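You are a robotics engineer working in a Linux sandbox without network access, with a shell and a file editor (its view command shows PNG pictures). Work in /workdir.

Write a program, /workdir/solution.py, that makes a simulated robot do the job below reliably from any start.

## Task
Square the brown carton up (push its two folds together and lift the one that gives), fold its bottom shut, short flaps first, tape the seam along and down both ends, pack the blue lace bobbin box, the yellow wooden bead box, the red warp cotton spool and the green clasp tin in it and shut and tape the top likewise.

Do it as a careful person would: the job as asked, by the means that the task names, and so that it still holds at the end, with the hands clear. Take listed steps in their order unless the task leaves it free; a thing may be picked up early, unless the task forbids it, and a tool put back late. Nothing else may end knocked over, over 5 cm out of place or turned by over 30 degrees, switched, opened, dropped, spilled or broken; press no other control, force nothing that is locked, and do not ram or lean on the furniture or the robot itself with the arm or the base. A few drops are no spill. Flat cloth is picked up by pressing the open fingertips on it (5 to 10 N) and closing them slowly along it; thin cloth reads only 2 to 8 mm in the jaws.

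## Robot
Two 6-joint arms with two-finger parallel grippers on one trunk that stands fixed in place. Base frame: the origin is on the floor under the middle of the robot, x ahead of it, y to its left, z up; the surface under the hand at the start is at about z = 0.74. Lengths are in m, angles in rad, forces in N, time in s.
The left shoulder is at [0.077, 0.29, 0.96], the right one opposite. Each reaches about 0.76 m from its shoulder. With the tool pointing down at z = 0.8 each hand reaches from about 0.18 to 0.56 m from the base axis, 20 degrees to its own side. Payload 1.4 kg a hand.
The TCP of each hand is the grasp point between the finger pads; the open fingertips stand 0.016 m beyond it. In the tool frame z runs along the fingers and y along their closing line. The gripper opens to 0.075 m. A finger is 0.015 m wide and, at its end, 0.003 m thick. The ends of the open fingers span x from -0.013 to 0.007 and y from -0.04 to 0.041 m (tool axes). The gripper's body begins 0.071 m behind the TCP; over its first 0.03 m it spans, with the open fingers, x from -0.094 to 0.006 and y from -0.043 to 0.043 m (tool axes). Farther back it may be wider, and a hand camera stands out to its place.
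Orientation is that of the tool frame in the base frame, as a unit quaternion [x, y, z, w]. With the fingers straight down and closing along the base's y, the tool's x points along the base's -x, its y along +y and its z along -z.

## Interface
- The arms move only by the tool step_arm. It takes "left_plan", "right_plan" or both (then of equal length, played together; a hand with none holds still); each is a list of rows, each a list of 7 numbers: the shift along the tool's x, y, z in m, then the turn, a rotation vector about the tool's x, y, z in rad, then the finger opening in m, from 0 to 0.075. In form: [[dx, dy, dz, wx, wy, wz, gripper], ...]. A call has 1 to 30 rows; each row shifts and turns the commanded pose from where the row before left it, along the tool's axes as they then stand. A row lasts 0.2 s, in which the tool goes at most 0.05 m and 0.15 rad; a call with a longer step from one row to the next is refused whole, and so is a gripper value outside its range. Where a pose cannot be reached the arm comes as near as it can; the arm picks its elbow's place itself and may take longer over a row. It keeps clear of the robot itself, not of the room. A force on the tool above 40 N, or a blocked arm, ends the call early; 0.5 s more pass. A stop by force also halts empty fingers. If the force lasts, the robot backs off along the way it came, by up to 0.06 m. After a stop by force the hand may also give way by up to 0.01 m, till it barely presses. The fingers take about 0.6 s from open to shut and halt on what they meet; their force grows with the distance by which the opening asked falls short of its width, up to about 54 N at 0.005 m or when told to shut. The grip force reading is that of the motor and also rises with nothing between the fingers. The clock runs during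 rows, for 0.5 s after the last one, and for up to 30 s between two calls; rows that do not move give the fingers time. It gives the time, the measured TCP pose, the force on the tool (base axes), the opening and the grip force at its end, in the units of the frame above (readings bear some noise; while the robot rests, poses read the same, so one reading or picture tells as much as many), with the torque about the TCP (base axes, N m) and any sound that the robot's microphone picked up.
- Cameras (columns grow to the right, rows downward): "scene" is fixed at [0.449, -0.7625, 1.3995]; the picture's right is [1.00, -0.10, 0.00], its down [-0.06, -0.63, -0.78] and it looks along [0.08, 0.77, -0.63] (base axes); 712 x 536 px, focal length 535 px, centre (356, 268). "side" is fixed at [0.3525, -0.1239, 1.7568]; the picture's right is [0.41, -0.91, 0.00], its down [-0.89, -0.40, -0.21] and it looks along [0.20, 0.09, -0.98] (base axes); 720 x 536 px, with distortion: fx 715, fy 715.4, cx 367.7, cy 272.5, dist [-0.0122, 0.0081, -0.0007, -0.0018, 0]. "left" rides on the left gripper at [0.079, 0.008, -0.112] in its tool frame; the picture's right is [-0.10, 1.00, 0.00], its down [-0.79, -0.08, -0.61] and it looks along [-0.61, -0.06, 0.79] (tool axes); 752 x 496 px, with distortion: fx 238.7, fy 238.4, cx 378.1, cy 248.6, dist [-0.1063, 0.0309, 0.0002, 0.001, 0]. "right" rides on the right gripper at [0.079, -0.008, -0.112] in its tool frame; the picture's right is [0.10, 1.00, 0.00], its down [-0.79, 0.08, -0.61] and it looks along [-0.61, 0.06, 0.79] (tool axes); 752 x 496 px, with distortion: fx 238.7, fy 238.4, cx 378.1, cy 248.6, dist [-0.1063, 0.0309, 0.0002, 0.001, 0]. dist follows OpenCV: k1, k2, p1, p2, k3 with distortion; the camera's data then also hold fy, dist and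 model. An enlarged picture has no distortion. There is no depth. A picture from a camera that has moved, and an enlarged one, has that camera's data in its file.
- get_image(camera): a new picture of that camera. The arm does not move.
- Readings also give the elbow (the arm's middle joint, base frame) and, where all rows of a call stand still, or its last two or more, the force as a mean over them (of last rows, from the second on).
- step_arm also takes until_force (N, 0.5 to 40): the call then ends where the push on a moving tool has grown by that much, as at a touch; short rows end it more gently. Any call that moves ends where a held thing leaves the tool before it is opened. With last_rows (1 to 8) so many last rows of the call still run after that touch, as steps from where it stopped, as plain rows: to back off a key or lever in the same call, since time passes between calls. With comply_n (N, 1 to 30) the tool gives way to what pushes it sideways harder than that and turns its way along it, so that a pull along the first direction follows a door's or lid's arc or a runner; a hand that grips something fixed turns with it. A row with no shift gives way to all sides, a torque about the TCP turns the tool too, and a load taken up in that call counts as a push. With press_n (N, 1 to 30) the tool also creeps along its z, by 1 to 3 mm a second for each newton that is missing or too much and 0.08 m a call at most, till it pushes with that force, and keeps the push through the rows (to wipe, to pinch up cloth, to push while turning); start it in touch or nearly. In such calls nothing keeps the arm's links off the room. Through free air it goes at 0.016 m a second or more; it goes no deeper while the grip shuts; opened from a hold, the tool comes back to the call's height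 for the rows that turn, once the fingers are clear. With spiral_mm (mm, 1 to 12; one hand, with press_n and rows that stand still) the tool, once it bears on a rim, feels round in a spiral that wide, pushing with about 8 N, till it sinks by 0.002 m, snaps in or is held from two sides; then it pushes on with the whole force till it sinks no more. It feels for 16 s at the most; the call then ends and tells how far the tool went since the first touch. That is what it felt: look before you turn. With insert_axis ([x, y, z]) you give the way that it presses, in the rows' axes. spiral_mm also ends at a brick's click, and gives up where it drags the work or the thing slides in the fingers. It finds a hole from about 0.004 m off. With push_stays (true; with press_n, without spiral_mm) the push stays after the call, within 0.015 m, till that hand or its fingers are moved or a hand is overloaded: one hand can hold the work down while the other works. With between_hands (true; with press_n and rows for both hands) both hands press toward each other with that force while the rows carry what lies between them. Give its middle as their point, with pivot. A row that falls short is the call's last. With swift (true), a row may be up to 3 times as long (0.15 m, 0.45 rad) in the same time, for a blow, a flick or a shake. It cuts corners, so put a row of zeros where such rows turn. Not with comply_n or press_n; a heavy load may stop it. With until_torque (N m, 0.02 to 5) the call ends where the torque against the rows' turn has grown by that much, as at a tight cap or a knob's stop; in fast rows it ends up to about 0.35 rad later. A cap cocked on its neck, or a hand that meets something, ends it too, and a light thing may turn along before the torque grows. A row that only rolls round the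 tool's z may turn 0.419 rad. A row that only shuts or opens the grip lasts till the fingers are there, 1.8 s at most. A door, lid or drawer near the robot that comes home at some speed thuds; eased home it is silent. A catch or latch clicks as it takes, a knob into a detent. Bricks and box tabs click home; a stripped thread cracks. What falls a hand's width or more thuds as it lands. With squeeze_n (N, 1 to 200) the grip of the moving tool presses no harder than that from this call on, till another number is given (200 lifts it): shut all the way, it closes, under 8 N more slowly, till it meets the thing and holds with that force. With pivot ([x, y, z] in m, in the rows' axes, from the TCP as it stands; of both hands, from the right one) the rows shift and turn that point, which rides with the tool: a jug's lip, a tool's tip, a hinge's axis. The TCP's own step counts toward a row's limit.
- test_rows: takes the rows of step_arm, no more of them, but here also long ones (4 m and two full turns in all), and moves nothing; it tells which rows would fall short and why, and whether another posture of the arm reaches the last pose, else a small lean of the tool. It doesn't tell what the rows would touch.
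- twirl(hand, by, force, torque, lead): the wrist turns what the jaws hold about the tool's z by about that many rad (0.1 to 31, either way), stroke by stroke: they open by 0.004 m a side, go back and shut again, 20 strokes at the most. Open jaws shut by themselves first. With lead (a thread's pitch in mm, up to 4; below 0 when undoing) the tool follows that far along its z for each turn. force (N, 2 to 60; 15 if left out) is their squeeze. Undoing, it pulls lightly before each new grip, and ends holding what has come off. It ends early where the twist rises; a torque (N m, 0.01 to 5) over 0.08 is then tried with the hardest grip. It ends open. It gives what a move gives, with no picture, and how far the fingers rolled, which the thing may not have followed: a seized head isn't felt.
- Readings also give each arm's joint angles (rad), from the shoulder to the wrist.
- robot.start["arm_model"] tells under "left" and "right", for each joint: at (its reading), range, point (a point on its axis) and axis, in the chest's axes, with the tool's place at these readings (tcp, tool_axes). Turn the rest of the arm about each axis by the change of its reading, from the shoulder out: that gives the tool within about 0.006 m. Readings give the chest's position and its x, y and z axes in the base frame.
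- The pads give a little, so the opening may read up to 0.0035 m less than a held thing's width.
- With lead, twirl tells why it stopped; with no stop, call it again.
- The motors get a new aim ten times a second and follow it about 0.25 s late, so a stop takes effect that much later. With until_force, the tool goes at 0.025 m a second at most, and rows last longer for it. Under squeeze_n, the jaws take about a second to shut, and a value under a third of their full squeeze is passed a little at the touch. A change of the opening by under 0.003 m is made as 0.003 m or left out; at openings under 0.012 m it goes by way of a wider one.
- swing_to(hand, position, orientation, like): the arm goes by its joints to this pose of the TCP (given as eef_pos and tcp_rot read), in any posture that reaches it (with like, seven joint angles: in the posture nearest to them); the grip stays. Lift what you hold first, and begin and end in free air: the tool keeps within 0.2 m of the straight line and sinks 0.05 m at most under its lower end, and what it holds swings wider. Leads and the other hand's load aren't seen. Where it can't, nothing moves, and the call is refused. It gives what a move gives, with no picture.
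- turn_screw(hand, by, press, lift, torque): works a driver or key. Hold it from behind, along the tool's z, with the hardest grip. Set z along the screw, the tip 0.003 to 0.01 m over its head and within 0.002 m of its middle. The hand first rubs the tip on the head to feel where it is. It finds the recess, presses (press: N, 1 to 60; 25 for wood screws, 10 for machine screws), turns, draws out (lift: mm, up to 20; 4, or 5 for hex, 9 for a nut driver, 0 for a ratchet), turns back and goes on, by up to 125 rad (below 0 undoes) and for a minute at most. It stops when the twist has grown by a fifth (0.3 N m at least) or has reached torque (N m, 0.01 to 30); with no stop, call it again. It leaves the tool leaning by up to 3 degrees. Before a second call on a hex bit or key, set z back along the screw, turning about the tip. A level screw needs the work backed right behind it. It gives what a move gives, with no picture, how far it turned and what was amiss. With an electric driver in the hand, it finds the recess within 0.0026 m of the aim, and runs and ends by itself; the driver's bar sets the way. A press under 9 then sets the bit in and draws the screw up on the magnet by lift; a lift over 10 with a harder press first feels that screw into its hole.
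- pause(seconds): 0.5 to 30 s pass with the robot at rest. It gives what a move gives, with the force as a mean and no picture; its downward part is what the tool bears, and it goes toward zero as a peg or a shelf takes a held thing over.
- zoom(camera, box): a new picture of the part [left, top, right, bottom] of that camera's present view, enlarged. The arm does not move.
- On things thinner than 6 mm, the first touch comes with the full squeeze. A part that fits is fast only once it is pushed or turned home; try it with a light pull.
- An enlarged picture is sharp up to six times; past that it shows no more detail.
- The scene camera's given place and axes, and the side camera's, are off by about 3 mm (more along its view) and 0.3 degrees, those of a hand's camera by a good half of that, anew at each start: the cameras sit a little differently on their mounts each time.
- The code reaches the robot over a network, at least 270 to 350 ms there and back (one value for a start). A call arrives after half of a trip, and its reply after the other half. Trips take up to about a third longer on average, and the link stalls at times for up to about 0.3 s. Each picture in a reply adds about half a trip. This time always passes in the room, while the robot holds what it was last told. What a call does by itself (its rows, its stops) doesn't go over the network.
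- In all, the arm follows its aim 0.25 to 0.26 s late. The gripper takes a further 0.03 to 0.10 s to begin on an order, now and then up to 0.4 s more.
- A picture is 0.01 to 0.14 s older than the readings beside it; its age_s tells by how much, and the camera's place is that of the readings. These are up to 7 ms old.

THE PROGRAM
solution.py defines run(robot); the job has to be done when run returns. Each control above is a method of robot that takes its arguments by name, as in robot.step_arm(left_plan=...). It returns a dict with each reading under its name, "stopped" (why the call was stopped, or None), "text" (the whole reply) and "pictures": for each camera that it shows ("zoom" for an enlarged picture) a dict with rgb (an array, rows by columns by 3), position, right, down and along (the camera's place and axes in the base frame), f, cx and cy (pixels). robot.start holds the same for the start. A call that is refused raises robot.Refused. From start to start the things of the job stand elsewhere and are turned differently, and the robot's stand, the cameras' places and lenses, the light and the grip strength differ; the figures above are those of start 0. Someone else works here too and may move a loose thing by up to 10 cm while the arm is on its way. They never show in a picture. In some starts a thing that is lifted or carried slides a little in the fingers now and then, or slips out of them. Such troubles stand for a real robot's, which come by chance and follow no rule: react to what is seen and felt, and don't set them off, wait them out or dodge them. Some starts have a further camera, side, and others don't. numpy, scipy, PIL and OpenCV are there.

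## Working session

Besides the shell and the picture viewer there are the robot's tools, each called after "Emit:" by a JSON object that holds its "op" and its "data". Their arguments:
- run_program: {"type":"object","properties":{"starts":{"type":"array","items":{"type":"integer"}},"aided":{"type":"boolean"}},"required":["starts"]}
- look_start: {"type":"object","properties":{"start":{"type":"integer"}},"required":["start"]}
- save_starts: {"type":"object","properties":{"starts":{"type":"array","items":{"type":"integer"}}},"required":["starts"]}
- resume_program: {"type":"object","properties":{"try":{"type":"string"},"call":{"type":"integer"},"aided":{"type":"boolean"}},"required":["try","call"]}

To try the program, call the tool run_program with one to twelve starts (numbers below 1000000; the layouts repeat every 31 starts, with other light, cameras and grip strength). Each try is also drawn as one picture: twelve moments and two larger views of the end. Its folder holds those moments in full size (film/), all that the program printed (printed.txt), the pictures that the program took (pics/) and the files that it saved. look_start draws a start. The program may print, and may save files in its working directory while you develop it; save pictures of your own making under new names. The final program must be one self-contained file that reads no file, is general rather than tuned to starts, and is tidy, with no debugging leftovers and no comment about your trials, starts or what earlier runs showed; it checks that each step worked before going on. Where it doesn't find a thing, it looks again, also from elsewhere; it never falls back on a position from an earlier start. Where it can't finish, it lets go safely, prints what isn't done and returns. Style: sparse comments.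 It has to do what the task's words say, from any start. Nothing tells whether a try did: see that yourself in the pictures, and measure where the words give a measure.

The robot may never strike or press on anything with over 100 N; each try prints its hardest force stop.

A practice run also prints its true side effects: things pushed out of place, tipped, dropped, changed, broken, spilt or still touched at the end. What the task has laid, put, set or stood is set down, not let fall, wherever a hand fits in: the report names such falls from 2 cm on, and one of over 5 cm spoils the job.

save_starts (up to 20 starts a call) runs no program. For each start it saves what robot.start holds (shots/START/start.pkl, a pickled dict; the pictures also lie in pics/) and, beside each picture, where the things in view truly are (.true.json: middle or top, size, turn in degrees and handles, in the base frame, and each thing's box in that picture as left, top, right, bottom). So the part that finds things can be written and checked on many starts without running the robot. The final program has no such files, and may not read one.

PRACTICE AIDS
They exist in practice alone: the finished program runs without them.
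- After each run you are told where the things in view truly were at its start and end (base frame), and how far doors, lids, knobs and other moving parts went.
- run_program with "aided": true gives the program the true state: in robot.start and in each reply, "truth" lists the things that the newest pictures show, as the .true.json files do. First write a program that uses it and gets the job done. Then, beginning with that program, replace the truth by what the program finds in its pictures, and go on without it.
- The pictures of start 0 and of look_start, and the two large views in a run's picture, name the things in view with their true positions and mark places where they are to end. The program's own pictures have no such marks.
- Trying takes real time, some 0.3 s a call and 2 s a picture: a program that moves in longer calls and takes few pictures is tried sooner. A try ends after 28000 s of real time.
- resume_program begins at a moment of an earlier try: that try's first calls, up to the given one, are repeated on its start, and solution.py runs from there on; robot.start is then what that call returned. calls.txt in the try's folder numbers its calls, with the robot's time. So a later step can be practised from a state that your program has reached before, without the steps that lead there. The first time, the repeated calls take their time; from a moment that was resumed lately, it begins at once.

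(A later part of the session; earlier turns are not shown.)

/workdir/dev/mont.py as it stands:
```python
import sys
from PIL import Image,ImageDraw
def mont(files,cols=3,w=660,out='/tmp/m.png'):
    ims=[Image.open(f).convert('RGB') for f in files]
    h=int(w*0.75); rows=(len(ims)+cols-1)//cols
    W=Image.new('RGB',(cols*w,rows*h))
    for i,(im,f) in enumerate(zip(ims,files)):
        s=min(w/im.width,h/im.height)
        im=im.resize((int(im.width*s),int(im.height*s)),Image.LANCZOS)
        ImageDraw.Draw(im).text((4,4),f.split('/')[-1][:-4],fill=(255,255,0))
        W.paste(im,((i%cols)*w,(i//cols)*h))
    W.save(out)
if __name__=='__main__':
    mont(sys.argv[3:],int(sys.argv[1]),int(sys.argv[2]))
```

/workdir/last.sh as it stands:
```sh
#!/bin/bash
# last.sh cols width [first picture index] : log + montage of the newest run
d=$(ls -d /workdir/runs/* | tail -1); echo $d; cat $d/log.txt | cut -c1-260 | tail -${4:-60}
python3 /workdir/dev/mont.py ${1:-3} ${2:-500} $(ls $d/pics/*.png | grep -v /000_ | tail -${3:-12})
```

Emit:
{"op": "run_program", "data": {"starts": [24], "aided": true}}

```text
start 24: the program ran to its end; ended at 56 s after 34 calls; force stops 2, the hardest at 45 N; side effects: none; picture: runs/023_start24/film.png
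truly, at the start (base frame, m): brown carton middle [0.395, -0.1, 0.741], turned -90.0 degrees; blue lace bobbin box middle [0.352, 0.221, 0.754], turned -176.0 degrees; brown carton inside top [0.35, -0.1, 0.813], turned -90.0 degrees; yellow wooden bead box middle [0.601, 0.135, 0.758], turned -154.0 degrees; red warp cotton spool middle [0.259, 0.109, 0.761], turned -59.0 degrees; green clasp tin middle [0.489, 0.201, 0.757], turned -168.0 degrees; brown carton left bottom flap middle [0.313, -0.07, 0.747], turned to 0.0 degrees (shut 90.0, open 0.0); brown carton front bottom flap middle [0.31, -0.1, 0.741], turned to 0.0 degrees (shut 90.0, open 0.0); brown carton left wall middle [0.395, -0.07, 0.747], turned to 2.0 degrees (shut 90.0, open 0.0); brown carton back bottom flap middle [0.309, -0.24, 0.75], turned to 0.0 degrees (shut 90.0, open 0.0); brown carton back wall middle [0.395, -0.24, 0.75], turned to 178.0 degrees (shut 90.0, open 0.0); brown carton left top flap middle [0.477, -0.07, 0.747], turned to 0.0 degrees (shut 90.0, open 0.0); brown carton front top flap middle [0.48, -0.1, 0.741], turned to 0.0 degrees (shut 90.0, open 0.0); brown carton back top flap middle [0.48, -0.24, 0.75], turned to 0.0 degrees (shut 90.0, open 0.0); red tape gun middle [0.414, -0.486, 0.769], turned 10.0 degrees; door lever middle [0.089, 0.522, 1.021], turned to -0.0 degrees (shut 0.0, open 40.0)
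truly, at the end (base frame, m): brown carton middle [0.436, -0.01, 0.741], turned -93.0 degrees; blue lace bobbin box middle [0.352, 0.221, 0.754], turned -176.0 degrees; brown carton inside top [0.391, -0.008, 0.813], turned -93.0 degrees; yellow wooden bead box middle [0.601, 0.135, 0.758], turned -154.0 degrees; red warp cotton spool middle [0.259, 0.109, 0.761], turned -59.0 degrees; green clasp tin middle [0.489, 0.201, 0.757], turned -168.0 degrees; brown carton back wall middle [0.43, -0.142, 0.791], turned to 160.8 degrees (shut 90.0, open 0.0); brown carton right wall middle [0.429, -0.177, 0.765], turned to 19.2 degrees (shut 90.0, open 0.0); brown carton back top flap middle [0.515, -0.146, 0.791], turned to 0.0 degrees (shut 90.0, open 0.0); brown carton right top flap middle [0.511, -0.18, 0.765], turned to -0.0 degrees (shut 90.0, open 0.0); brown carton back bottom flap middle [0.345, -0.138, 0.791], turned to 0.0 degrees (shut 90.0, open 0.0); brown carton right bottom flap middle [0.347, -0.173, 0.765], turned to 0.0 degrees (shut 90.0, open 0.0); brown carton left wall middle [0.437, 0.024, 0.768], turned to 19.2 degrees (shut 90.0, open 0.0); brown carton left bottom flap middle [0.356, 0.028, 0.768], turned to 0.0 degrees (shut 90.0, open 0.0); brown carton left top flap middle [0.519, 0.021, 0.768], turned to 0.0 degrees (shut 90.0, open 0.0); brown carton front bottom flap middle [0.351, -0.007, 0.742], turned to 0.4 degrees (shut 90.0, open 0.0)
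truly, parts that move: brown carton left bottom flap turns from 90 (shut) to 0 (open) degrees: 0 at the start, 0 to 0 on the way, 0 at the end; brown carton front bottom flap turns from 90 (shut) to 0 (open) degrees: 0 at the start, 0 to 0.4 on the way, 0.4 at the end; brown carton left wall turns from 90 (shut) to 0 (open) degrees: 2 at the start, 2 to 82.2 on the way, 19.2 at the end; brown carton back bottom flap turns from 90 (shut) to 0 (open) degrees: 0 at the start, 0 to 0 on the way, 0 at the end; brown carton back wall turns from 90 (shut) to 0 (open) degrees: 178 at the start, 97.8 to 178 on the way, 160.8 at the end; brown carton left top flap turns from 90 (shut) to 0 (open) degrees: 0 at the start, 0 to 0 on the way, 0 at the end; brown carton front top flap turns from 90 (shut) to 0 (open) degrees: 0 at the start, 0 to 0.1 on the way, 0.1 at the end; brown carton back top flap turns from 90 (shut) to 0 (open) degrees: 0 at the start, 0 to 0 on the way, 0 at the end
```

```bash
cd /workdir; ./last.sh 3 500 9 40
```

```text
/workdir/runs/023_start24
#5 t10 l [427 -83 766] e[-21 4 -59|0 3 -1] F[-3 -1 8] o0.0 ["left hand out of reach, approached as far as the arm can: row 1 (row 1: the arm can't take that pose from this"]
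#5 t10 r [444 -288 783] e[-2 2 -42|0 -1 0] F[4 0 -2] o0.0 
[ 0.4399 -0.181   0.74  ] 1.7183580016554572
   !!MARGIN left 0.8 row 0 [44. 80. 22. 68. 86.  3.]
#9 t16 l [434 11 814] e[0 -0 -0|0 0 -0] F[4 -2 -2] o0.0 
#9 t16 r [445 -377 814] e[-0 0 -2|0 -0 -0] F[4 1 -2] o45.0 
#10 t18 l [434 11 764] e[-0 -1 1|0 -0 -0] F[0 0 2] o0.0 
#10 t18 r [446 -377 765] e[-0 0 1|0 -0 -0] F[-1 1 2] o45.0 
#11 t19 l [433 10 758] e[-1 -1 6|-0 0 -0] F[-3 5 9] o0.0 
#11 t19 r [446 -377 755] e[-0 -0 1|0 -0 -0] F[-1 1 2] o45.0 
#12 t20 r [445 -377 754] e[-1 -0 5|0 -0 -0] F[-2 2 12] o45.0 
#13 t21 r [445 -377 753] e[-1 -0 9|-0 0 -0] F[-1 4 22] o45.0 
#14 t22 l [434 10 759] e[-1 -1 4|-1 0 -0] F[0 2 6] o0.0 
#14 t22 r [445 -377 755] e[-0 -0 -2|-0 -0 -0] F[-3 1 -0] o45.0 
#15 t25 r [444 -339 758] e[-0 -12 1|-3 0 0] F[-1 -6 -1] o45.0 
dz {'left': np.float64(0.004143895612986226), 'right': np.float64(-0.003285929538350163), 'u': np.float64(-0.026356183843729356)}
   PIC16 bt=0 bw=178 fb=0 ft=0 lb=0 lt=0 lw=2 rb=0 rt=-0 carton[0.438, -0.09, 0.741] -88.0 0 pe gun[0.414, -0.486, 0.769] 10.0 0
#17 t27 r [444 -339 758] e[0 -12 1|-3 0 0] F[-1 -6 0] o45.0 
== MARK touch call 17
#18 t29 l [433 8 760] e[-3 26 -10|7 1 0] F[-2 16 6] o0.0 
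#18 t29 r [444 -331 768] e[2 -60 3|-17 -1 -1] F[1 -20 -1] o45.0 
   PIC19 bt=0 bw=174 fb=0 ft=0 lb=0 lt=0 lw=6 rb=0 rt=-0 carton[0.438, -0.088, 0.742] -89.0 0 pe gun[0.414, -0.486, 0.769] 10.0 0
#20 t32 l [433 11 759] e[-2 8 1|1 0 -0] F[5 5 6] o0.0 
#20 t32 r [444 -301 846] e[0 -23 3|-6 -0 -0] F[2 -6 3] o45.0 
   PIC21 bt=0 bw=138 fb=0 ft=0 lb=0 lt=0 lw=42 rb=0 rt=-0 rw=42 carton[0.438, -0.088, 0.742] -88.0 0
#22 t36 l [432 19 757] e[-2 4 4|0 1 -0] F[0 7 7] o0.0 
#22 t36 r [440 -214 891] e[-0 -44 35|-14 -1 2] F[0 -8 27] o44.7 
   PIC23 bb=0 bt=0 bw=98 ft=0 lb=0 lt=0 lw=82 rb=0 rt=-0 rw=82 carton[0.438, -0.087, 0.744] -89.0 1
#25 t40 l [430 128 957] e[-1 0 -2|-1 0 0] F[0 -1 -1] o0.0 
   PIC26 bb=0 bt=0 bw=99 ft=0 lb=0 lt=0 lw=81 rb=0 rt=-0 rw=81 carton[0.438, -0.087, 0.741] -89.0 0
#27 t41 r [440 -213 891] e[-0 -44 35|-14 -1 2] F[1 -6 27] o45.0 
== MARK held call 27
#28 t43 r [437 -186 896] e[-1 -61 66|-19 -1 5] F[-2 -1 1] o45.0 ['stopped in row 4 (right hand): the force on the tool passed its limit at 45 N (the readings are from after the']
   PIC29 bb=0 bt=0 bw=142 fb=0 ft=0 lt=0 lw=38 rb=0 rt=-0 rw=38 carton[0.43, -0.05, 0.741] -88.0 0
#30 t49 r [438 -97 807] e[1 8 -3|2 0 -0] F[-3 -3 1] o45.0 
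   PIC31 bb=0 bt=0 bw=162 fb=0 ft=0 lt=0 lw=18 rb=0 rt=-0 rw=18 carton[0.436, -0.01, 0.741] -93.0 0
#32 t54 r [440 -227 934] e[-1 4 -14|2 -0 -1] F[-2 -0 -2] o45.0 
   PIC33 bb=0 bt=0 bw=161 fb=0 lb=0 lt=0 lw=19 rb=0 rt=-0 rw=19 carton[0.436, -0.01, 0.741] -93.0 0
#34 t56 r [441 -227 934] e[-0 4 -13|2 -0 -1] F[-0 1 -1] o45.0 
== MARK square call 34
```

View /tmp/m.png

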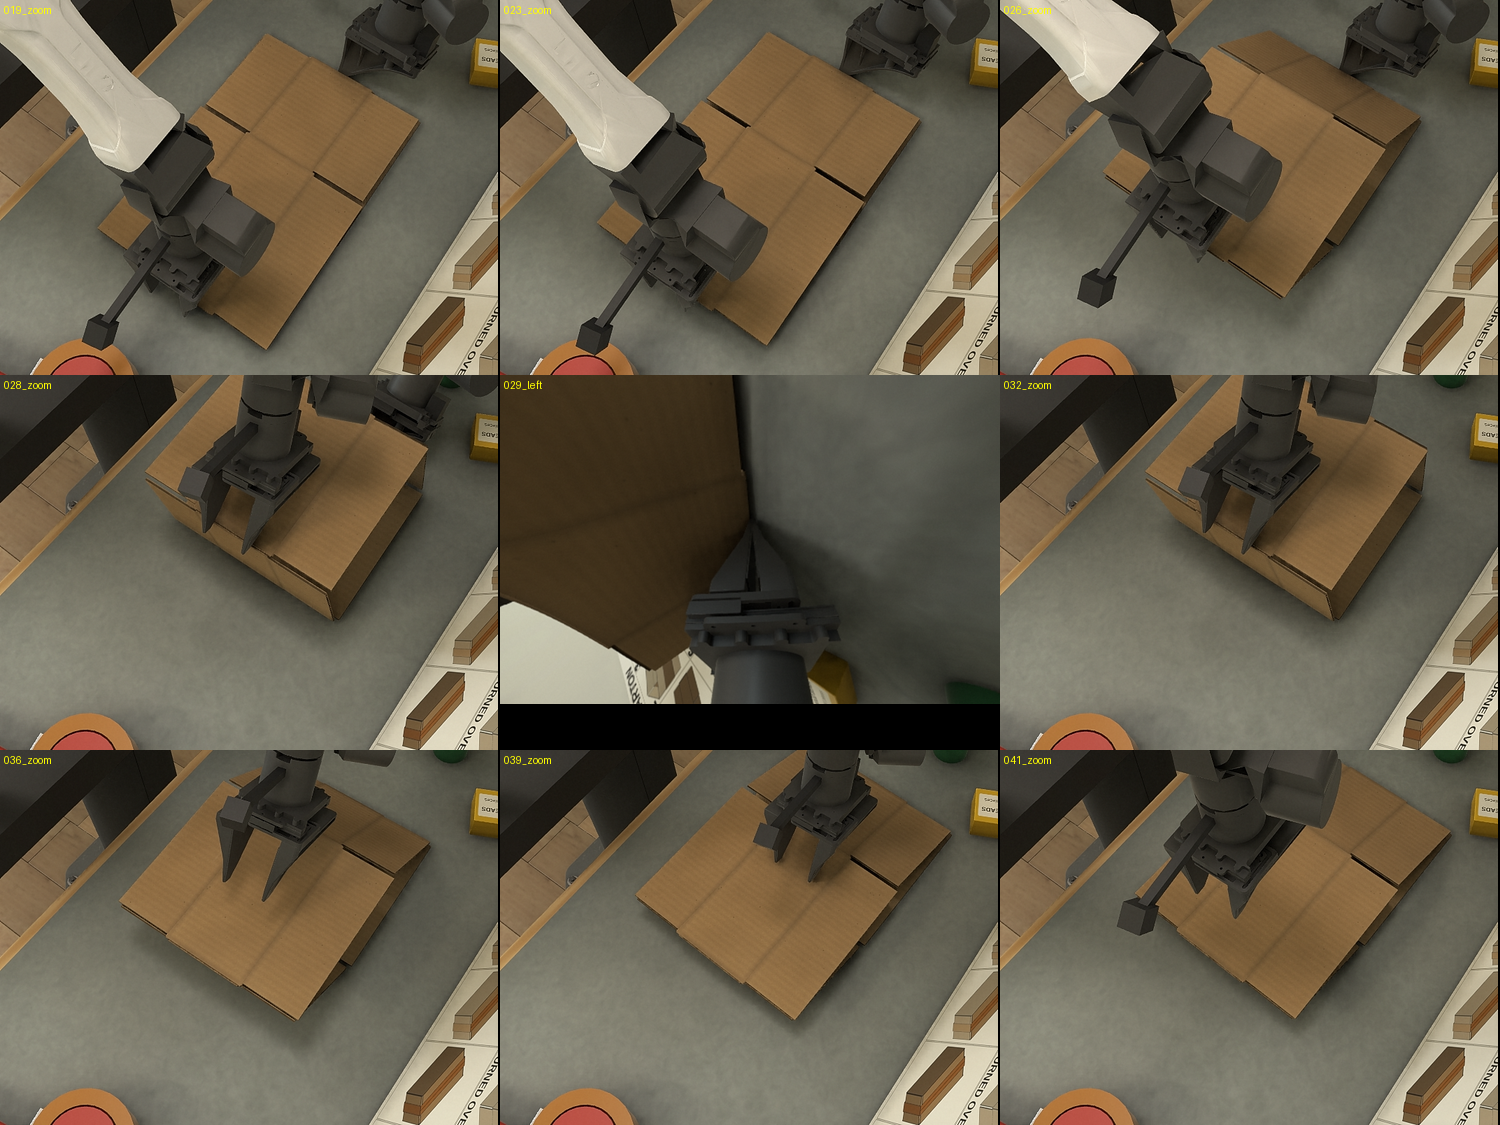

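```bash
cd /workdir; ls; ls runs | tail -5; cat src/a_base.py src/b_arm.py
```

```text
__pycache__
dev
last.sh
pics
runs
shots
solution.py
src
st.py
start0
019_start27
020_start27
021_start27
022_start27
023_start24
import numpy as np
import cv2
from scipy.spatial.transform import Rotation as Rot

TABLE = 0.74
UP = np.array([0.0, 0.0, 1.0])
HANDS = ('left', 'right')
OPEN = 0.075
TIP = 0.016
rad = np.radians


class Trouble(Exception):
    pass


def vec(*a):
    return np.array(a, float)


def unit(v):
    v = np.asarray(v, float)
    return v / np.linalg.norm(v)


def rot(axis, angle):
    return Rot.from_rotvec(unit(axis) * angle).as_matrix()


def frame(z, x):
    """Tool axes with the fingers along z and the camera side as near to x as can be."""
    z = unit(z)
    x = unit(np.asarray(x, float) - z * (z @ x))
    return np.column_stack([x, np.cross(z, x), z])


def heading(a):
    return vec(np.cos(a), np.sin(a), 0)


def bearing(v):
    return np.arctan2(v[1], v[0])


def wrap(a, period=2 * np.pi):
    return (a + period / 2) % period - period / 2


def mix(a, b, angle):
    return np.cos(angle) * a + np.sin(angle) * b


class Pose:
    def __init__(self, p, R):
        self.p = np.array(p, float)
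        self.R = np.array(R, float)

    def __mul__(self, o):
        return Pose(self.p + self.R @ o.p, self.R @ o.R)

    def __call__(self, x):
        return np.asarray(x, float) @ self.R.T + self.p

    def inv(self):
        return Pose(-self.R.T @ self.p, self.R.T)

    def shifted(self, d):
        return Pose(self.p + d, self.R)

    def back(self, d):
        return Pose(self.p - d * self.R[:, 2], self.R)

    def turned(self, axis, angle, about=None):
        r = rot(axis, angle)
        c = self.p if about is None else np.asarray(about, float)
        return Pose(c + r @ (self.p - c), r @ self.R)

    def toward(self, o, t):
        w = Rot.from_matrix(self.R.T @ o.R).as_rotvec()
        return Pose(self.p + t * (o.p - self.p), self.R @ Rot.from_rotvec(t * w).as_matrix())

    def gap(self, o):
        return np.linalg.norm(o.p - self.p), Rot.from_matrix(self.R.T @ o.R).magnitude()

    @property
    def yaw(self):
        return bearing(self.R[:, 0])


def flat_pose(p, yaw):
    return Pose(p, rot(UP, yaw))


def tip_pose(tip, z, x):
    return Pose(tip, frame(z, x)).back(TIP)


# ---------------------------------------------------------------- arms

SIDE = {'left': -1, 'right': 1}
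UPPER, FORE, CRANK = 0.264, np.hypot(0.245, 0.06), np.arctan2(0.06, 0.245)
LINK, REACH, OFFSET = 0.074, 0.1663, 0.044
LOW = vec(-2.583, -1.536, 0.035, -1.536, 0.035, -2.059)
HIGH = vec(3.019, 2.059, 3.054, 1.536, 3.107, 2.059)
STIFFNESS = vec(320, 320, 320, 18, 12, 10)
LEVEL = np.array([[0, 0, 1], [0, 1, 0], [-1, 0, 0.0]])


def shoulder(hand):
    return vec(0.06, -0.3 * SIDE[hand], 0.96)


def rot_y(a):
    c, s = np.cos(a), np.sin(a)
    return np.array([[c, 0, s], [0, 1, 0], [-s, 0, c]])


def rot_z(a):
    c, s = np.cos(a), np.sin(a)
    return np.array([[c, -s, 0], [s, c, 0], [0, 0, 1]])


def joints(hand, pose):
    """Joint angles for a tool pose, and how far they are from the nearest limit."""
    s = SIDE[hand]
    w = pose((-OFFSET, 0, -REACH)) - shoulder(hand)
    azimuth = bearing(w)
    local = rot_z(-azimuth) @ pose.R
    z = local[:, 2]
    yaw = np.arcsin(np.clip(z[1], -1, 1))
    pitch = wrap(np.arctan2(-z[2], z[0]) - 1) + 1
    roll = bearing(((rot_y(pitch) @ rot_z(yaw) @ LEVEL).T @ local)[:, 0])
    a, b = np.hypot(w[0], w[1]) - 0.02 - LINK * np.cos(pitch), w[2] + LINK * np.sin(pitch)
    d = np.hypot(a, b)
    bend = np.arccos(np.clip((d * d - UPPER ** 2 - FORE ** 2) / (2 * UPPER * FORE), -1, 1))
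    lean = np.arctan2(a, b) - np.arctan2(FORE * np.sin(bend), UPPER + FORE * np.cos(bend))
    q = vec(s * azimuth, lean, bend + CRANK, pitch - lean - bend - CRANK + np.pi / 2, np.pi / 2 - s * yaw, s * roll)
    return q, min((q - LOW).min(), (HIGH - q).min(), 10 * (UPPER + FORE - d))


def chain(hand, q):
    """Elbow, pitch joint, wrist and tool pose for joint angles."""
    s = SIDE[hand]
    pitch = q[1] + q[2] + q[3] - np.pi / 2
    out = heading(s * q[0])
    elbow = shoulder(hand) + 0.02 * out + UPPER * mix(UP, out, q[1])
    knuckle = elbow + FORE * mix(UP, out, q[1] + q[2] - CRANK)
    wrist = knuckle + LINK * mix(out, -UP, pitch)
    R = rot_z(s * q[0]) @ rot_y(pitch) @ rot_z(s * (np.pi / 2 - q[4])) @ LEVEL @ rot_z(s * q[5])
    return elbow, knuckle, wrist, Pose(wrist + R @ (OFFSET, 0, REACH), R)


def tool(hand, q):
    return chain(hand, q)[3]


def margin(hand, poses):
    return min(joints(hand, p)[1] for p in poses)


def leaning(hand, pose, force, at=None):
    """The command under which the soft arm, held at pose, pushes with force at a point."""
    q = joints(hand, pose)[0]
    local = pose.inv()(pose((0, 0, TIP)) if at is None else at)
    here = tool(hand, q)(local)
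    torque = vec(*[(tool(hand, q + 1e-4 * e)(local) - here) @ force / 1e-4 for e in np.eye(6)])
    return tool(hand, q + torque / STIFFNESS)


class Arms:
    def __init__(self, robot):
        self.robot = robot
        self.state = robot.start
        self.cmd = {h: self.read(h) for h in HANDS}
        self.grip = {h: OPEN for h in HANDS}

    def read(self, hand):
        return Pose(self.state[hand + '_eef_pos'], Rot.from_quat(self.state[hand + '_tcp_rot']).as_matrix())

    def force(self, hand):
        return np.array(self.state[hand + '_ft_force'])

    def opening(self, hand):
        return self.state[hand + '_opening']

    def send(self, track, **options):
        plans = {}
        for h, poses in track.items():
            steps = [a.inv() * b for a, b in zip([self.cmd[h]] + poses, poses)]
            plans[h + '_plan'] = [[*map(float, s.p), *map(float, Rot.from_matrix(s.R).as_rotvec()), float(self.grip[h])]
                                  for s in steps]
            self.cmd[h] = poses[-1]
        self.state = self.robot.step_arm(**plans, **options)
        stopped = self.state['stopped'] or ('out of reach' in self.state['text'] and 'out of reach')
        if stopped:
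            for h in track:
                self.cmd[h] = self.read(h)
        return stopped

    def follow(self, ways, between, step, turn, grip, rest, **options):
        self.grip.update(grip or {})
        for h in grip or {}:
            ways.setdefault(h, [self.cmd[h]])
        track = {h: [self.cmd[h]] for h in ways}
        for k in range(max(map(len, ways.values()))):
            legs = {h: between(h, track[h][-1], w[min(k, len(w) - 1)]) for h, w in ways.items()}
            n = 1
            while True:
                rows = {h: [leg(i / n) for i in range(n + 1)] for h, leg in legs.items()}
                worst = max(max(d / step, a / turn) for r in rows.values() for d, a in map(Pose.gap, r, r[1:]))
                if worst <= 1.0001:
                    break
                n = max(n + 1, int(n * worst))
            for h in ways:
                track[h] += rows[h][1:]
        track = {h: t[1:] + t[-1:] * rest for h, t in track.items()}
        for i in range(0, max(map(len, track.values())), 30):
            stopped = self.send({h: t[i:i + 30] for h, t in track.items()}, **options)
            if stopped:
                return stopped
        return None

    @staticmethod
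    def ways(left, right):
        return {h: [w] if isinstance(w, Pose) else list(w) for h, w in zip(HANDS, (left, right)) if w is not None}

    def move(self, left=None, right=None, step=0.025, turn=0.12, grip=None, rest=0, **options):
        """Straight legs through the given poses; both hands keep in step."""
        return self.follow(self.ways(left, right), lambda h, a, b: lambda t: a.toward(b, t),
                           step, turn, grip, rest, **options)

    def travel(self, left=None, right=None, step=0.048, turn=0.145, grip=None, rest=0, **options):
        """Like move, with each leg even in the joint angles."""
        def between(h, a, b):
            qa, qb = joints(h, a)[0], joints(h, b)[0]
            return lambda t: a if t == 0 else b if t == 1 else tool(h, qa + t * (qb - qa))
        return self.follow(self.ways(left, right), between, step, turn, grip, rest, **options)

    def reset(self, hand):
        """In free air: makes the robot's commanded pose a known one again."""
        pose = self.read(hand)
        self.state = self.robot.swing_to(hand=hand, position=pose.p.tolist(),
                                         orientation=Rot.from_matrix(pose.R).as_quat().tolist(),
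                                         like=list(self.state[hand + '_joint angles']))
        self.cmd[hand] = pose

    def feel(self, **poses):
        """Lowers fingertips from just above poses until they bear; gives the height errors found."""
        self.move(**{h: p.shifted(0.008 * UP) for h, p in poses.items()}, step=0.02)
        found = {}
        for depth in np.arange(0.002, 0.025, 0.005):
            todo = {h: p.shifted(-depth * UP) for h, p in poses.items() if h not in found}
            self.move(**todo, rest=1)
            for h in todo:
                if self.read(h).p[2] - todo[h].p[2] > 0.0055:
                    found[h] = self.read(h).p[2] - poses[h].p[2]
            if len(found) == len(poses):
                return found
        raise Trouble('a fingertip found nothing to stand on')

    def jaws(self, rest=2, **grip):
        return self.move(grip=grip, rest=rest)
```

```bash
cd /workdir; cat src/dev.py src/build.sh src/fake.py src/x_sq.py src/x_gun1.py last.sh
```

```text
# ---- dev only
import pickle, base64, zlib
np.set_printoptions(precision=4, suppress=True, linewidth=200)
LOG = open('log.txt', 'w')
REC = []


def log(*a):
    print(*a, file=LOG, flush=True)


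class Proxy:
    def __init__(self, robot, n=0):
        self._r = robot
        self.n = n
        self.start = robot.start
        self.Refused = robot.Refused
        self.truth = {}; self.now = {}
        self._take(robot.start)

    def _take(self, r):
        t = r.get('truth')
        if t:
            t = t['things'] if isinstance(t, dict) else t
            self.now = {x['name']: x for x in t}
            self.truth.update(self.now)

    def __getattr__(self, name):
        f = getattr(self._r, name)
        def call(**kw):
            r = f(**kw)
            self.n += 1
            self._take(r)
            return r
        return call


_send = Arms.send


def send(self, track, **options):
    for h, t in track.items():
        m = margin(h, t)
        if m < 0.03:
            k = int(np.argmin([joints(h, p)[1] for p in t]))
            log('   !!MARGIN', h, round(np.degrees(m), 1), 'row', k, np.round(np.degrees(joints(h, t[k])[0])))
    aim = {h: t[-1] for h, t in track.items()}
    stopped = _send(self, track, **options)
    REC.append((self.robot.n, {h: (c.p, c.R) for h, c in self.cmd.items()}, {k: v for k, v in self.state.items() if k != 'pictures'}))
    extra = [l[:110] for l in self.state['text'].split('\n') if not l.startswith(('time', 'left_', 'right_', 'chest', 'stops so')) and 'joints allow' not in l]
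    for h in track:
        m = self.read(h)
        i = lambda v: ' '.join(f'{x:.0f}' for x in v)
        log(f"#{self.robot.n} t{self.state['time']:.0f} {h[0]} [{i(m.p * 1000)}] e[{i((m.p - aim[h].p) * 1000)}|"
            f"{i(np.degrees(Rot.from_matrix(m.R @ aim[h].R.T).as_rotvec()))}] F[{i(self.force(h))}] o{self.opening(h) * 1000:.1f}", extra or '')
        extra = None
    return stopped


Arms.send = send


def show(arms, cam='scene', at=None, size=0.2):
    r = arms.robot
    if at is not None:
        c = CAMS[cam]
        q = np.array([c['right'], c['down'], c['along']]) @ (np.asarray(at) - c['position'])
        x, y, w = c['cx'] + c['f'] * q[0] / q[2], c['cy'] + c['f'] * q[1] / q[2], c['f'] * size / q[2]
        H, W = c['shape']
        x, y = np.clip(x, w, W - w), np.clip(y, 0.75 * w, H - 0.75 * w)
        r.zoom(camera=cam, box=[int(x - w), int(y - 0.75 * w), int(x + w), int(y + 0.75 * w)])
    else:
        r.get_image(camera=cam)
    th = getattr(r, 'now', {})
    short = lambda n: ''.join(w[0] for w in n.split()[2:4])
    log(f'   PIC{r.n}', ' '.join(f"{short(n)}={t['now']:.0f}" for n, t in sorted(th.items()) if 'now' in t and 'carton' in n),
        *[f"{n[-6:]}{t['centre']} {t.get('yaw', '')} {t.get('tilt', '')}" for n, t in sorted(th.items()) if n in ('brown carton', 'red tape gun')])
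    return th


CAMS = {}


def begin(robot, packed=None):
    """Returns arms and a dict of saved variables."""
    if packed is None:
        arms = Arms(Proxy(robot))
        for k, c in robot.start['pictures'].items():
            CAMS[k] = {**{a: b for a, b in c.items() if a != 'rgb'}, 'shape': c['rgb'].shape[:2]}
        return arms, {}
    n, cmd, grip, cams, truth, saved = loads(zlib.decompress(base64.b64decode(packed)))
    arms = Arms(Proxy(robot, n))
    arms.cmd, arms.grip = cmd, grip
    arms.robot.truth = truth
    CAMS.update(cams)
    return arms, saved


def dumps(x):
    import io
    class P(pickle.Pickler):
        def persistent_id(self, o):
            if isinstance(o, type) and globals().get(o.__name__) is o:
                return o.__name__
    f = io.BytesIO(); P(f, protocol=2).dump(x)
    return f.getvalue()


def loads(b):
    import io
    class U(pickle.Unpickler):
        def persistent_load(self, name):
            return globals()[name]
    return U(io.BytesIO(b)).load()


def mark(arms, name, **saved):
    if not REC or REC[-1][0] != arms.robot.n:
        arms.move(right=arms.cmd['right'])
    data = (arms.robot.n, arms.cmd, arms.grip, CAMS, arms.robot.truth, saved)
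    open(f'ck_{name}.txt', 'w').write(base64.b64encode(zlib.compress(dumps(data))).decode())
    pickle.dump(REC, open('rec.pkl', 'wb'))
    log(f'== MARK {name} call {arms.robot.n}')


#!/bin/bash
# build.sh [-r RUN NAME] files...
cd /workdir/src
CK="CK = None"
if [ "$1" = "-r" ]; then d=$(ls -d /workdir/runs/$2* | head -1); CK="CK = '$(cat $d/ck_$3.txt)'"; echo $(basename $d) $(grep "MARK $3 " $d/log.txt); shift 3; fi
{ cat a_base.py b_arm.py; for f in "$@"; do cat $f; done; echo; echo "$CK"; } > ../solution.py
python3 -m py_compile ../solution.py
"""Dry run of solution.py on a perfect robot: catches typos and reach problems."""
import sys,pickle,json,os,numpy as np
from scipy.spatial.transform import Rotation as Rot
os.makedirs('/tmp/fake',exist_ok=True); os.chdir('/tmp/fake')
s=int(sys.argv[1]); ns={'__name__':'solution'}
exec(open('/workdir/solution.py').read(),ns)
class R:
    class Refused(Exception): pass
    def __init__(r):
        r.start=pickle.load(open(f'/workdir/shots/{s}/start.pkl','rb'))
        r.start['truth']=[t for c in r.start['pictures'] for t in json.load(open(f'/workdir/shots/{s}/pics/000_{c}.true.json'))['things']]
        r.st={k:v for k,v in r.start.items() if k not in('pictures','truth')}; r.st['text']=''
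        if ns.get('CK'):
            cmd=ns['loads'](ns['zlib'].decompress(ns['base64'].b64decode(ns['CK'])))[1]
            for h,P in cmd.items(): r.st[h+'_eef_pos']=r.start[h+'_eef_pos']=P.p; r.st[h+'_tcp_rot']=r.start[h+'_tcp_rot']=Rot.from_matrix(P.R).as_quat()
    def step_arm(r,**k):
        for h in('left','right'):
            p=np.array(r.st[h+'_eef_pos']);Q=Rot.from_quat(r.st[h+'_tcp_rot'])
            for w in k.get(h+'_plan',[]):
                assert np.linalg.norm(w[:3])<=.0501 and np.linalg.norm(w[3:6])<=.1501,w
                p=p+Q.apply(w[:3]);Q=Q*Rot.from_rotvec(w[3:6]);r.st[h+'_opening']=w[6]
            r.st[h+'_eef_pos']=p;r.st[h+'_tcp_rot']=Q.as_quat()
        r.st['time']+=.85+.2*len(k.get('left_plan',k.get('right_plan')))
        return dict(r.st)
    def swing_to(r,**k): return dict(r.st)
    def pause(r,seconds): r.st['time']+=seconds; return dict(r.st)
    def get_image(r,camera): return {'pictures':{camera:r.start['pictures'][camera]},'truth':r.start['truth']}
    def zoom(r,camera,box): return {'pictures':{'zoom':r.start['pictures'][camera]},'truth':r.start['truth']}
ns['Arms'].feel=lambda self,**p:(self.move(**p),{h:0 for h in p})[1]
ns['run'](R())
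L=open('log.txt').read().split('\n')
print('\n'.join(l for l in L if '!!' in l or 'MARK' in l)); print([l for l in L if l.startswith('#')][-1])
def flat_truth(A):
    t = A.robot.truth['brown carton back wall']
    v = -unit(vec(*t['axis'][:2], 0)); u = np.cross(v, UP)
    return flat_pose(vec(*t['centre'][:2], TABLE) - 0.07 * u, bearing(v))


def drag(A, F, G):
    spots = {'left': vec(-0.02, 0.1, 0.009), 'right': vec(-0.02, -0.1, 0.010)}
    def pose(h, P, dz=0, over=0):
        out = unit((P(spots[h]) - shoulder(h)) * (1, 1, 0))
        return tip_pose(P(spots[h]) + dz * UP + over * unit(G(spots[h]) - F(spots[h])), mix(-UP, out, rad(12)), -out)
    A.travel(*[pose(h, F, 0.06) for h in HANDS], grip={'left': 0, 'right': 0})
    A.move(*[pose(h, F, 0.002) for h in HANDS])
    A.move(*[[pose(h, F)] * 5 + [pose(h, F.toward(G, k / 4)) for k in range(1, 5)] + [pose(h, G, 0, 0.012)] for h in HANDS], step=0.009, press_n=7)
    A.move(*[pose(h, G, 0.06) for h in HANDS])
    for h in HANDS:
        A.reset(h)


def square(A, F, dz=None):
    v = F.R[:, 0]; u = np.cross(v, UP)
    o = F.p - 0.07 * u
    def blocker(gap, lift=0, tilt=27, push=0):
        P = tip_pose(o - (gap + 0.103) * u + (lift + dz['left']) * UP, mix(-UP, u, rad(tilt)), -v)
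        return leaning('left', P, push * (u - 0.3 * UP))
    def lifter(angle, lean, force=(0, 0), depth=0.011, lift=0, gap=0):
        C = o + (0.1 + gap + dz['u']) * u + (0.006 + lift + dz['right']) * UP + 0.14 * mix(u, UP, rad(angle))
        z = mix(-UP, u, rad(lean))
        n = mix(u, UP, rad(lean))
        P = tip_pose(C + depth * z + (0.011 + 0.2 * depth + 8 * depth ** 2) * n, z, u)
        return leaning('right', P, -force[0] * u - force[1] * UP, C)
    if dz is None:
        dz = {'left': 0, 'right': 0, 'u': 0}
        A.travel(blocker(0.012, 0.06), lifter(2, 0, lift=0.06, gap=0.012), grip={'right': 0.045})
        dz.update(A.feel(left=blocker(0.012), right=lifter(2, 0, gap=0.012)))
        A.move(blocker(0.012, -0.003), lifter(2, 0, gap=0.012, lift=0.004))
        A.move(right=lifter(2, 0, gap=-0.038, lift=0.004), step=0.008, rest=1)
        dz['u'] = (A.read('right').p - lifter(2, 0).p) @ u
        log('dz', dz)
        show(A, at=F.p, size=0.3)
        mark(A, 'touch', F=F, dz=dz)
    plan = [(2, 8), (2, 16), (3, 23), (8, 23)]
    A.move([blocker(0.012, -0.003, push=0.6 * f) for a, f in plan], [lifter(a, 0, (f, 0), lift=0.003) for a, f in plan], step=0.015)
    show(A, at=F.p, size=0.3)
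    plan = [(16, 19), (26, 14), (36, 10), (45, 7)]
    A.move([blocker(0.012, -0.003, push=0.5 * f) for a, f in plan], [lifter(a, -5, (f, 0)) for a, f in plan], step=0.012)
    show(A, at=F.p, size=0.3)
    plan = [(55, -5, 5, 0.012), (65, -5, 4, 0.014), (75, 0, 4, 0.02), (85, 3, 4, 0.028), (95, 6, 3, 0.035), (108, 10, 3, 0.04)]
    A.move(blocker(0.012, -0.002, 45), [lifter(a, l, (f, 0), d) for a, l, f, d in plan], step=0.015)
    show(A, at=F.p, size=0.3)
    A.robot.get_image(camera='left')
    A.move([blocker(0.05, 0.02, 45), blocker(0.13, 0.2, 20)], step=0.04)
    show(A, at=F.p, size=0.3)
    mark(A, 'held', F=F, dz=dz)
    A.move(right=[lifter(a, 15, (2, 4), 0.04) for a in (118, 130)], step=0.015)
    show(A, at=F.p, size=0.3)
    A.move(right=[lifter(a, 18, (2, 4), 0.04) for a in (142,)], step=0.015, rest=15)
    show(A, at=F.p, size=0.3)
    A.move(right=[lifter(a, 12, (1, 1), 0.035) for a in (130, 115, 100, 90)] + [lifter(85, 0, lift=0.06, gap=0.02)], step=0.015)
    show(A, at=F.p, size=0.3)
    mark(A, 'square', F=F)


def run(robot):
    A, S = begin(robot, CK)
    if S:
        return square(A, S['F'], S['dz'])
    show(A)
    F = flat_truth(A)
    G = flat_pose((0.47, -0.19, TABLE), 0)
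    drag(A, F, G)
    A.robot.get_image(camera='side')
    F = flat_truth(A)
    log(F.p, np.degrees(F.yaw))
    square(A, F)
def gun_pose(roller, T, lam):
    u = -mix(UP, T, rad(lam)); n = np.cross(UP, T)
    return Pose(roller, np.column_stack([u, np.cross(n, u), n]))


def gun_grip(back, tilt, flip):
    return Pose((-back, 0.033, -0.007), frame((np.sin(tilt), 0, -np.cos(tilt)), (1 if flip else -1, 0, 0)))


def run(robot):
    A, S = begin(robot, CK)
    t = A.robot.truth['red tape gun']
    C = flat_pose(t['centre'], rad(t['yaw']))
    G = C * flat_pose((0.1415, -0.0505, 0), 0)
    g = gun_grip(0.22, 0, False)
    P = G * g
    A.travel(left=Pose((0.3, 0.3, 1.0), frame((0.4, 0, -1), (-1, 0, 0))), right=P.back(0.12), grip={'right': 0.05})
    A.move(right=P, rest=1)
    A.jaws(right=0)
    show(A, at=C.p)
    turn = rad(58) - C.yaw
    A.move(right=[P.shifted(0.012 * UP)] + [P.turned(UP, turn * k / 4, C.p).shifted(0.012 * UP) for k in range(1, 5)] + [P.turned(UP, turn, C.p)], step=0.02)
    A.jaws(right=0.05)
    G = G.turned(UP, turn, C.p)
    A.move(right=A.cmd['right'].back(0.08))
    g = gun_grip(0.19, rad(15), True)
    P = G * g
    A.travel(right=P.back(0.08))
    show(A, at=C.p)
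    A.move(right=P, rest=1)
    A.jaws(right=0)
    show(A, at=C.p)
    A.move(right=P.shifted(0.15 * UP))
    show(A, at=C.p + 0.1 * UP)
    T = heading(rad(115))
    c = vec(*A.robot.truth['brown carton back wall']['centre'][:2], 0.751)
    at = lambda s, z, lam: gun_pose(c + s * T + (z + 0.012) * UP, T, lam) * g
    A.travel(right=at(-0.08, 0.06, 20))
    show(A, at=c + 0.1 * UP, size=0.3)
    mark(A, 'air', c=c, g=g)
    for z in (0.01, -0.003, -0.008):
        A.move(right=at(-0.08, z, 20), step=0.01, rest=1)
    show(A, at=c + 0.1 * UP)
    for s in (-0.04, 0.0, 0.04):
        A.move(right=at(s, -0.008, 20), step=0.008, rest=1)
    show(A, at=c + 0.1 * UP)
    mark(A, 'laid', c=c, g=g)
    A.move(right=at(0.04, 0.03, 20), step=0.008, rest=1)
    show(A, at=c + 0.1 * UP)
#!/bin/bash
# last.sh cols width [first picture index] : log + montage of the newest run
d=$(ls -d /workdir/runs/* | tail -1); echo $d; cat $d/log.txt | cut -c1-260 | tail -${4:-60}
python3 /workdir/dev/mont.py ${1:-3} ${2:-500} $(ls $d/pics/*.png | grep -v /000_ | tail -${3:-12})
```

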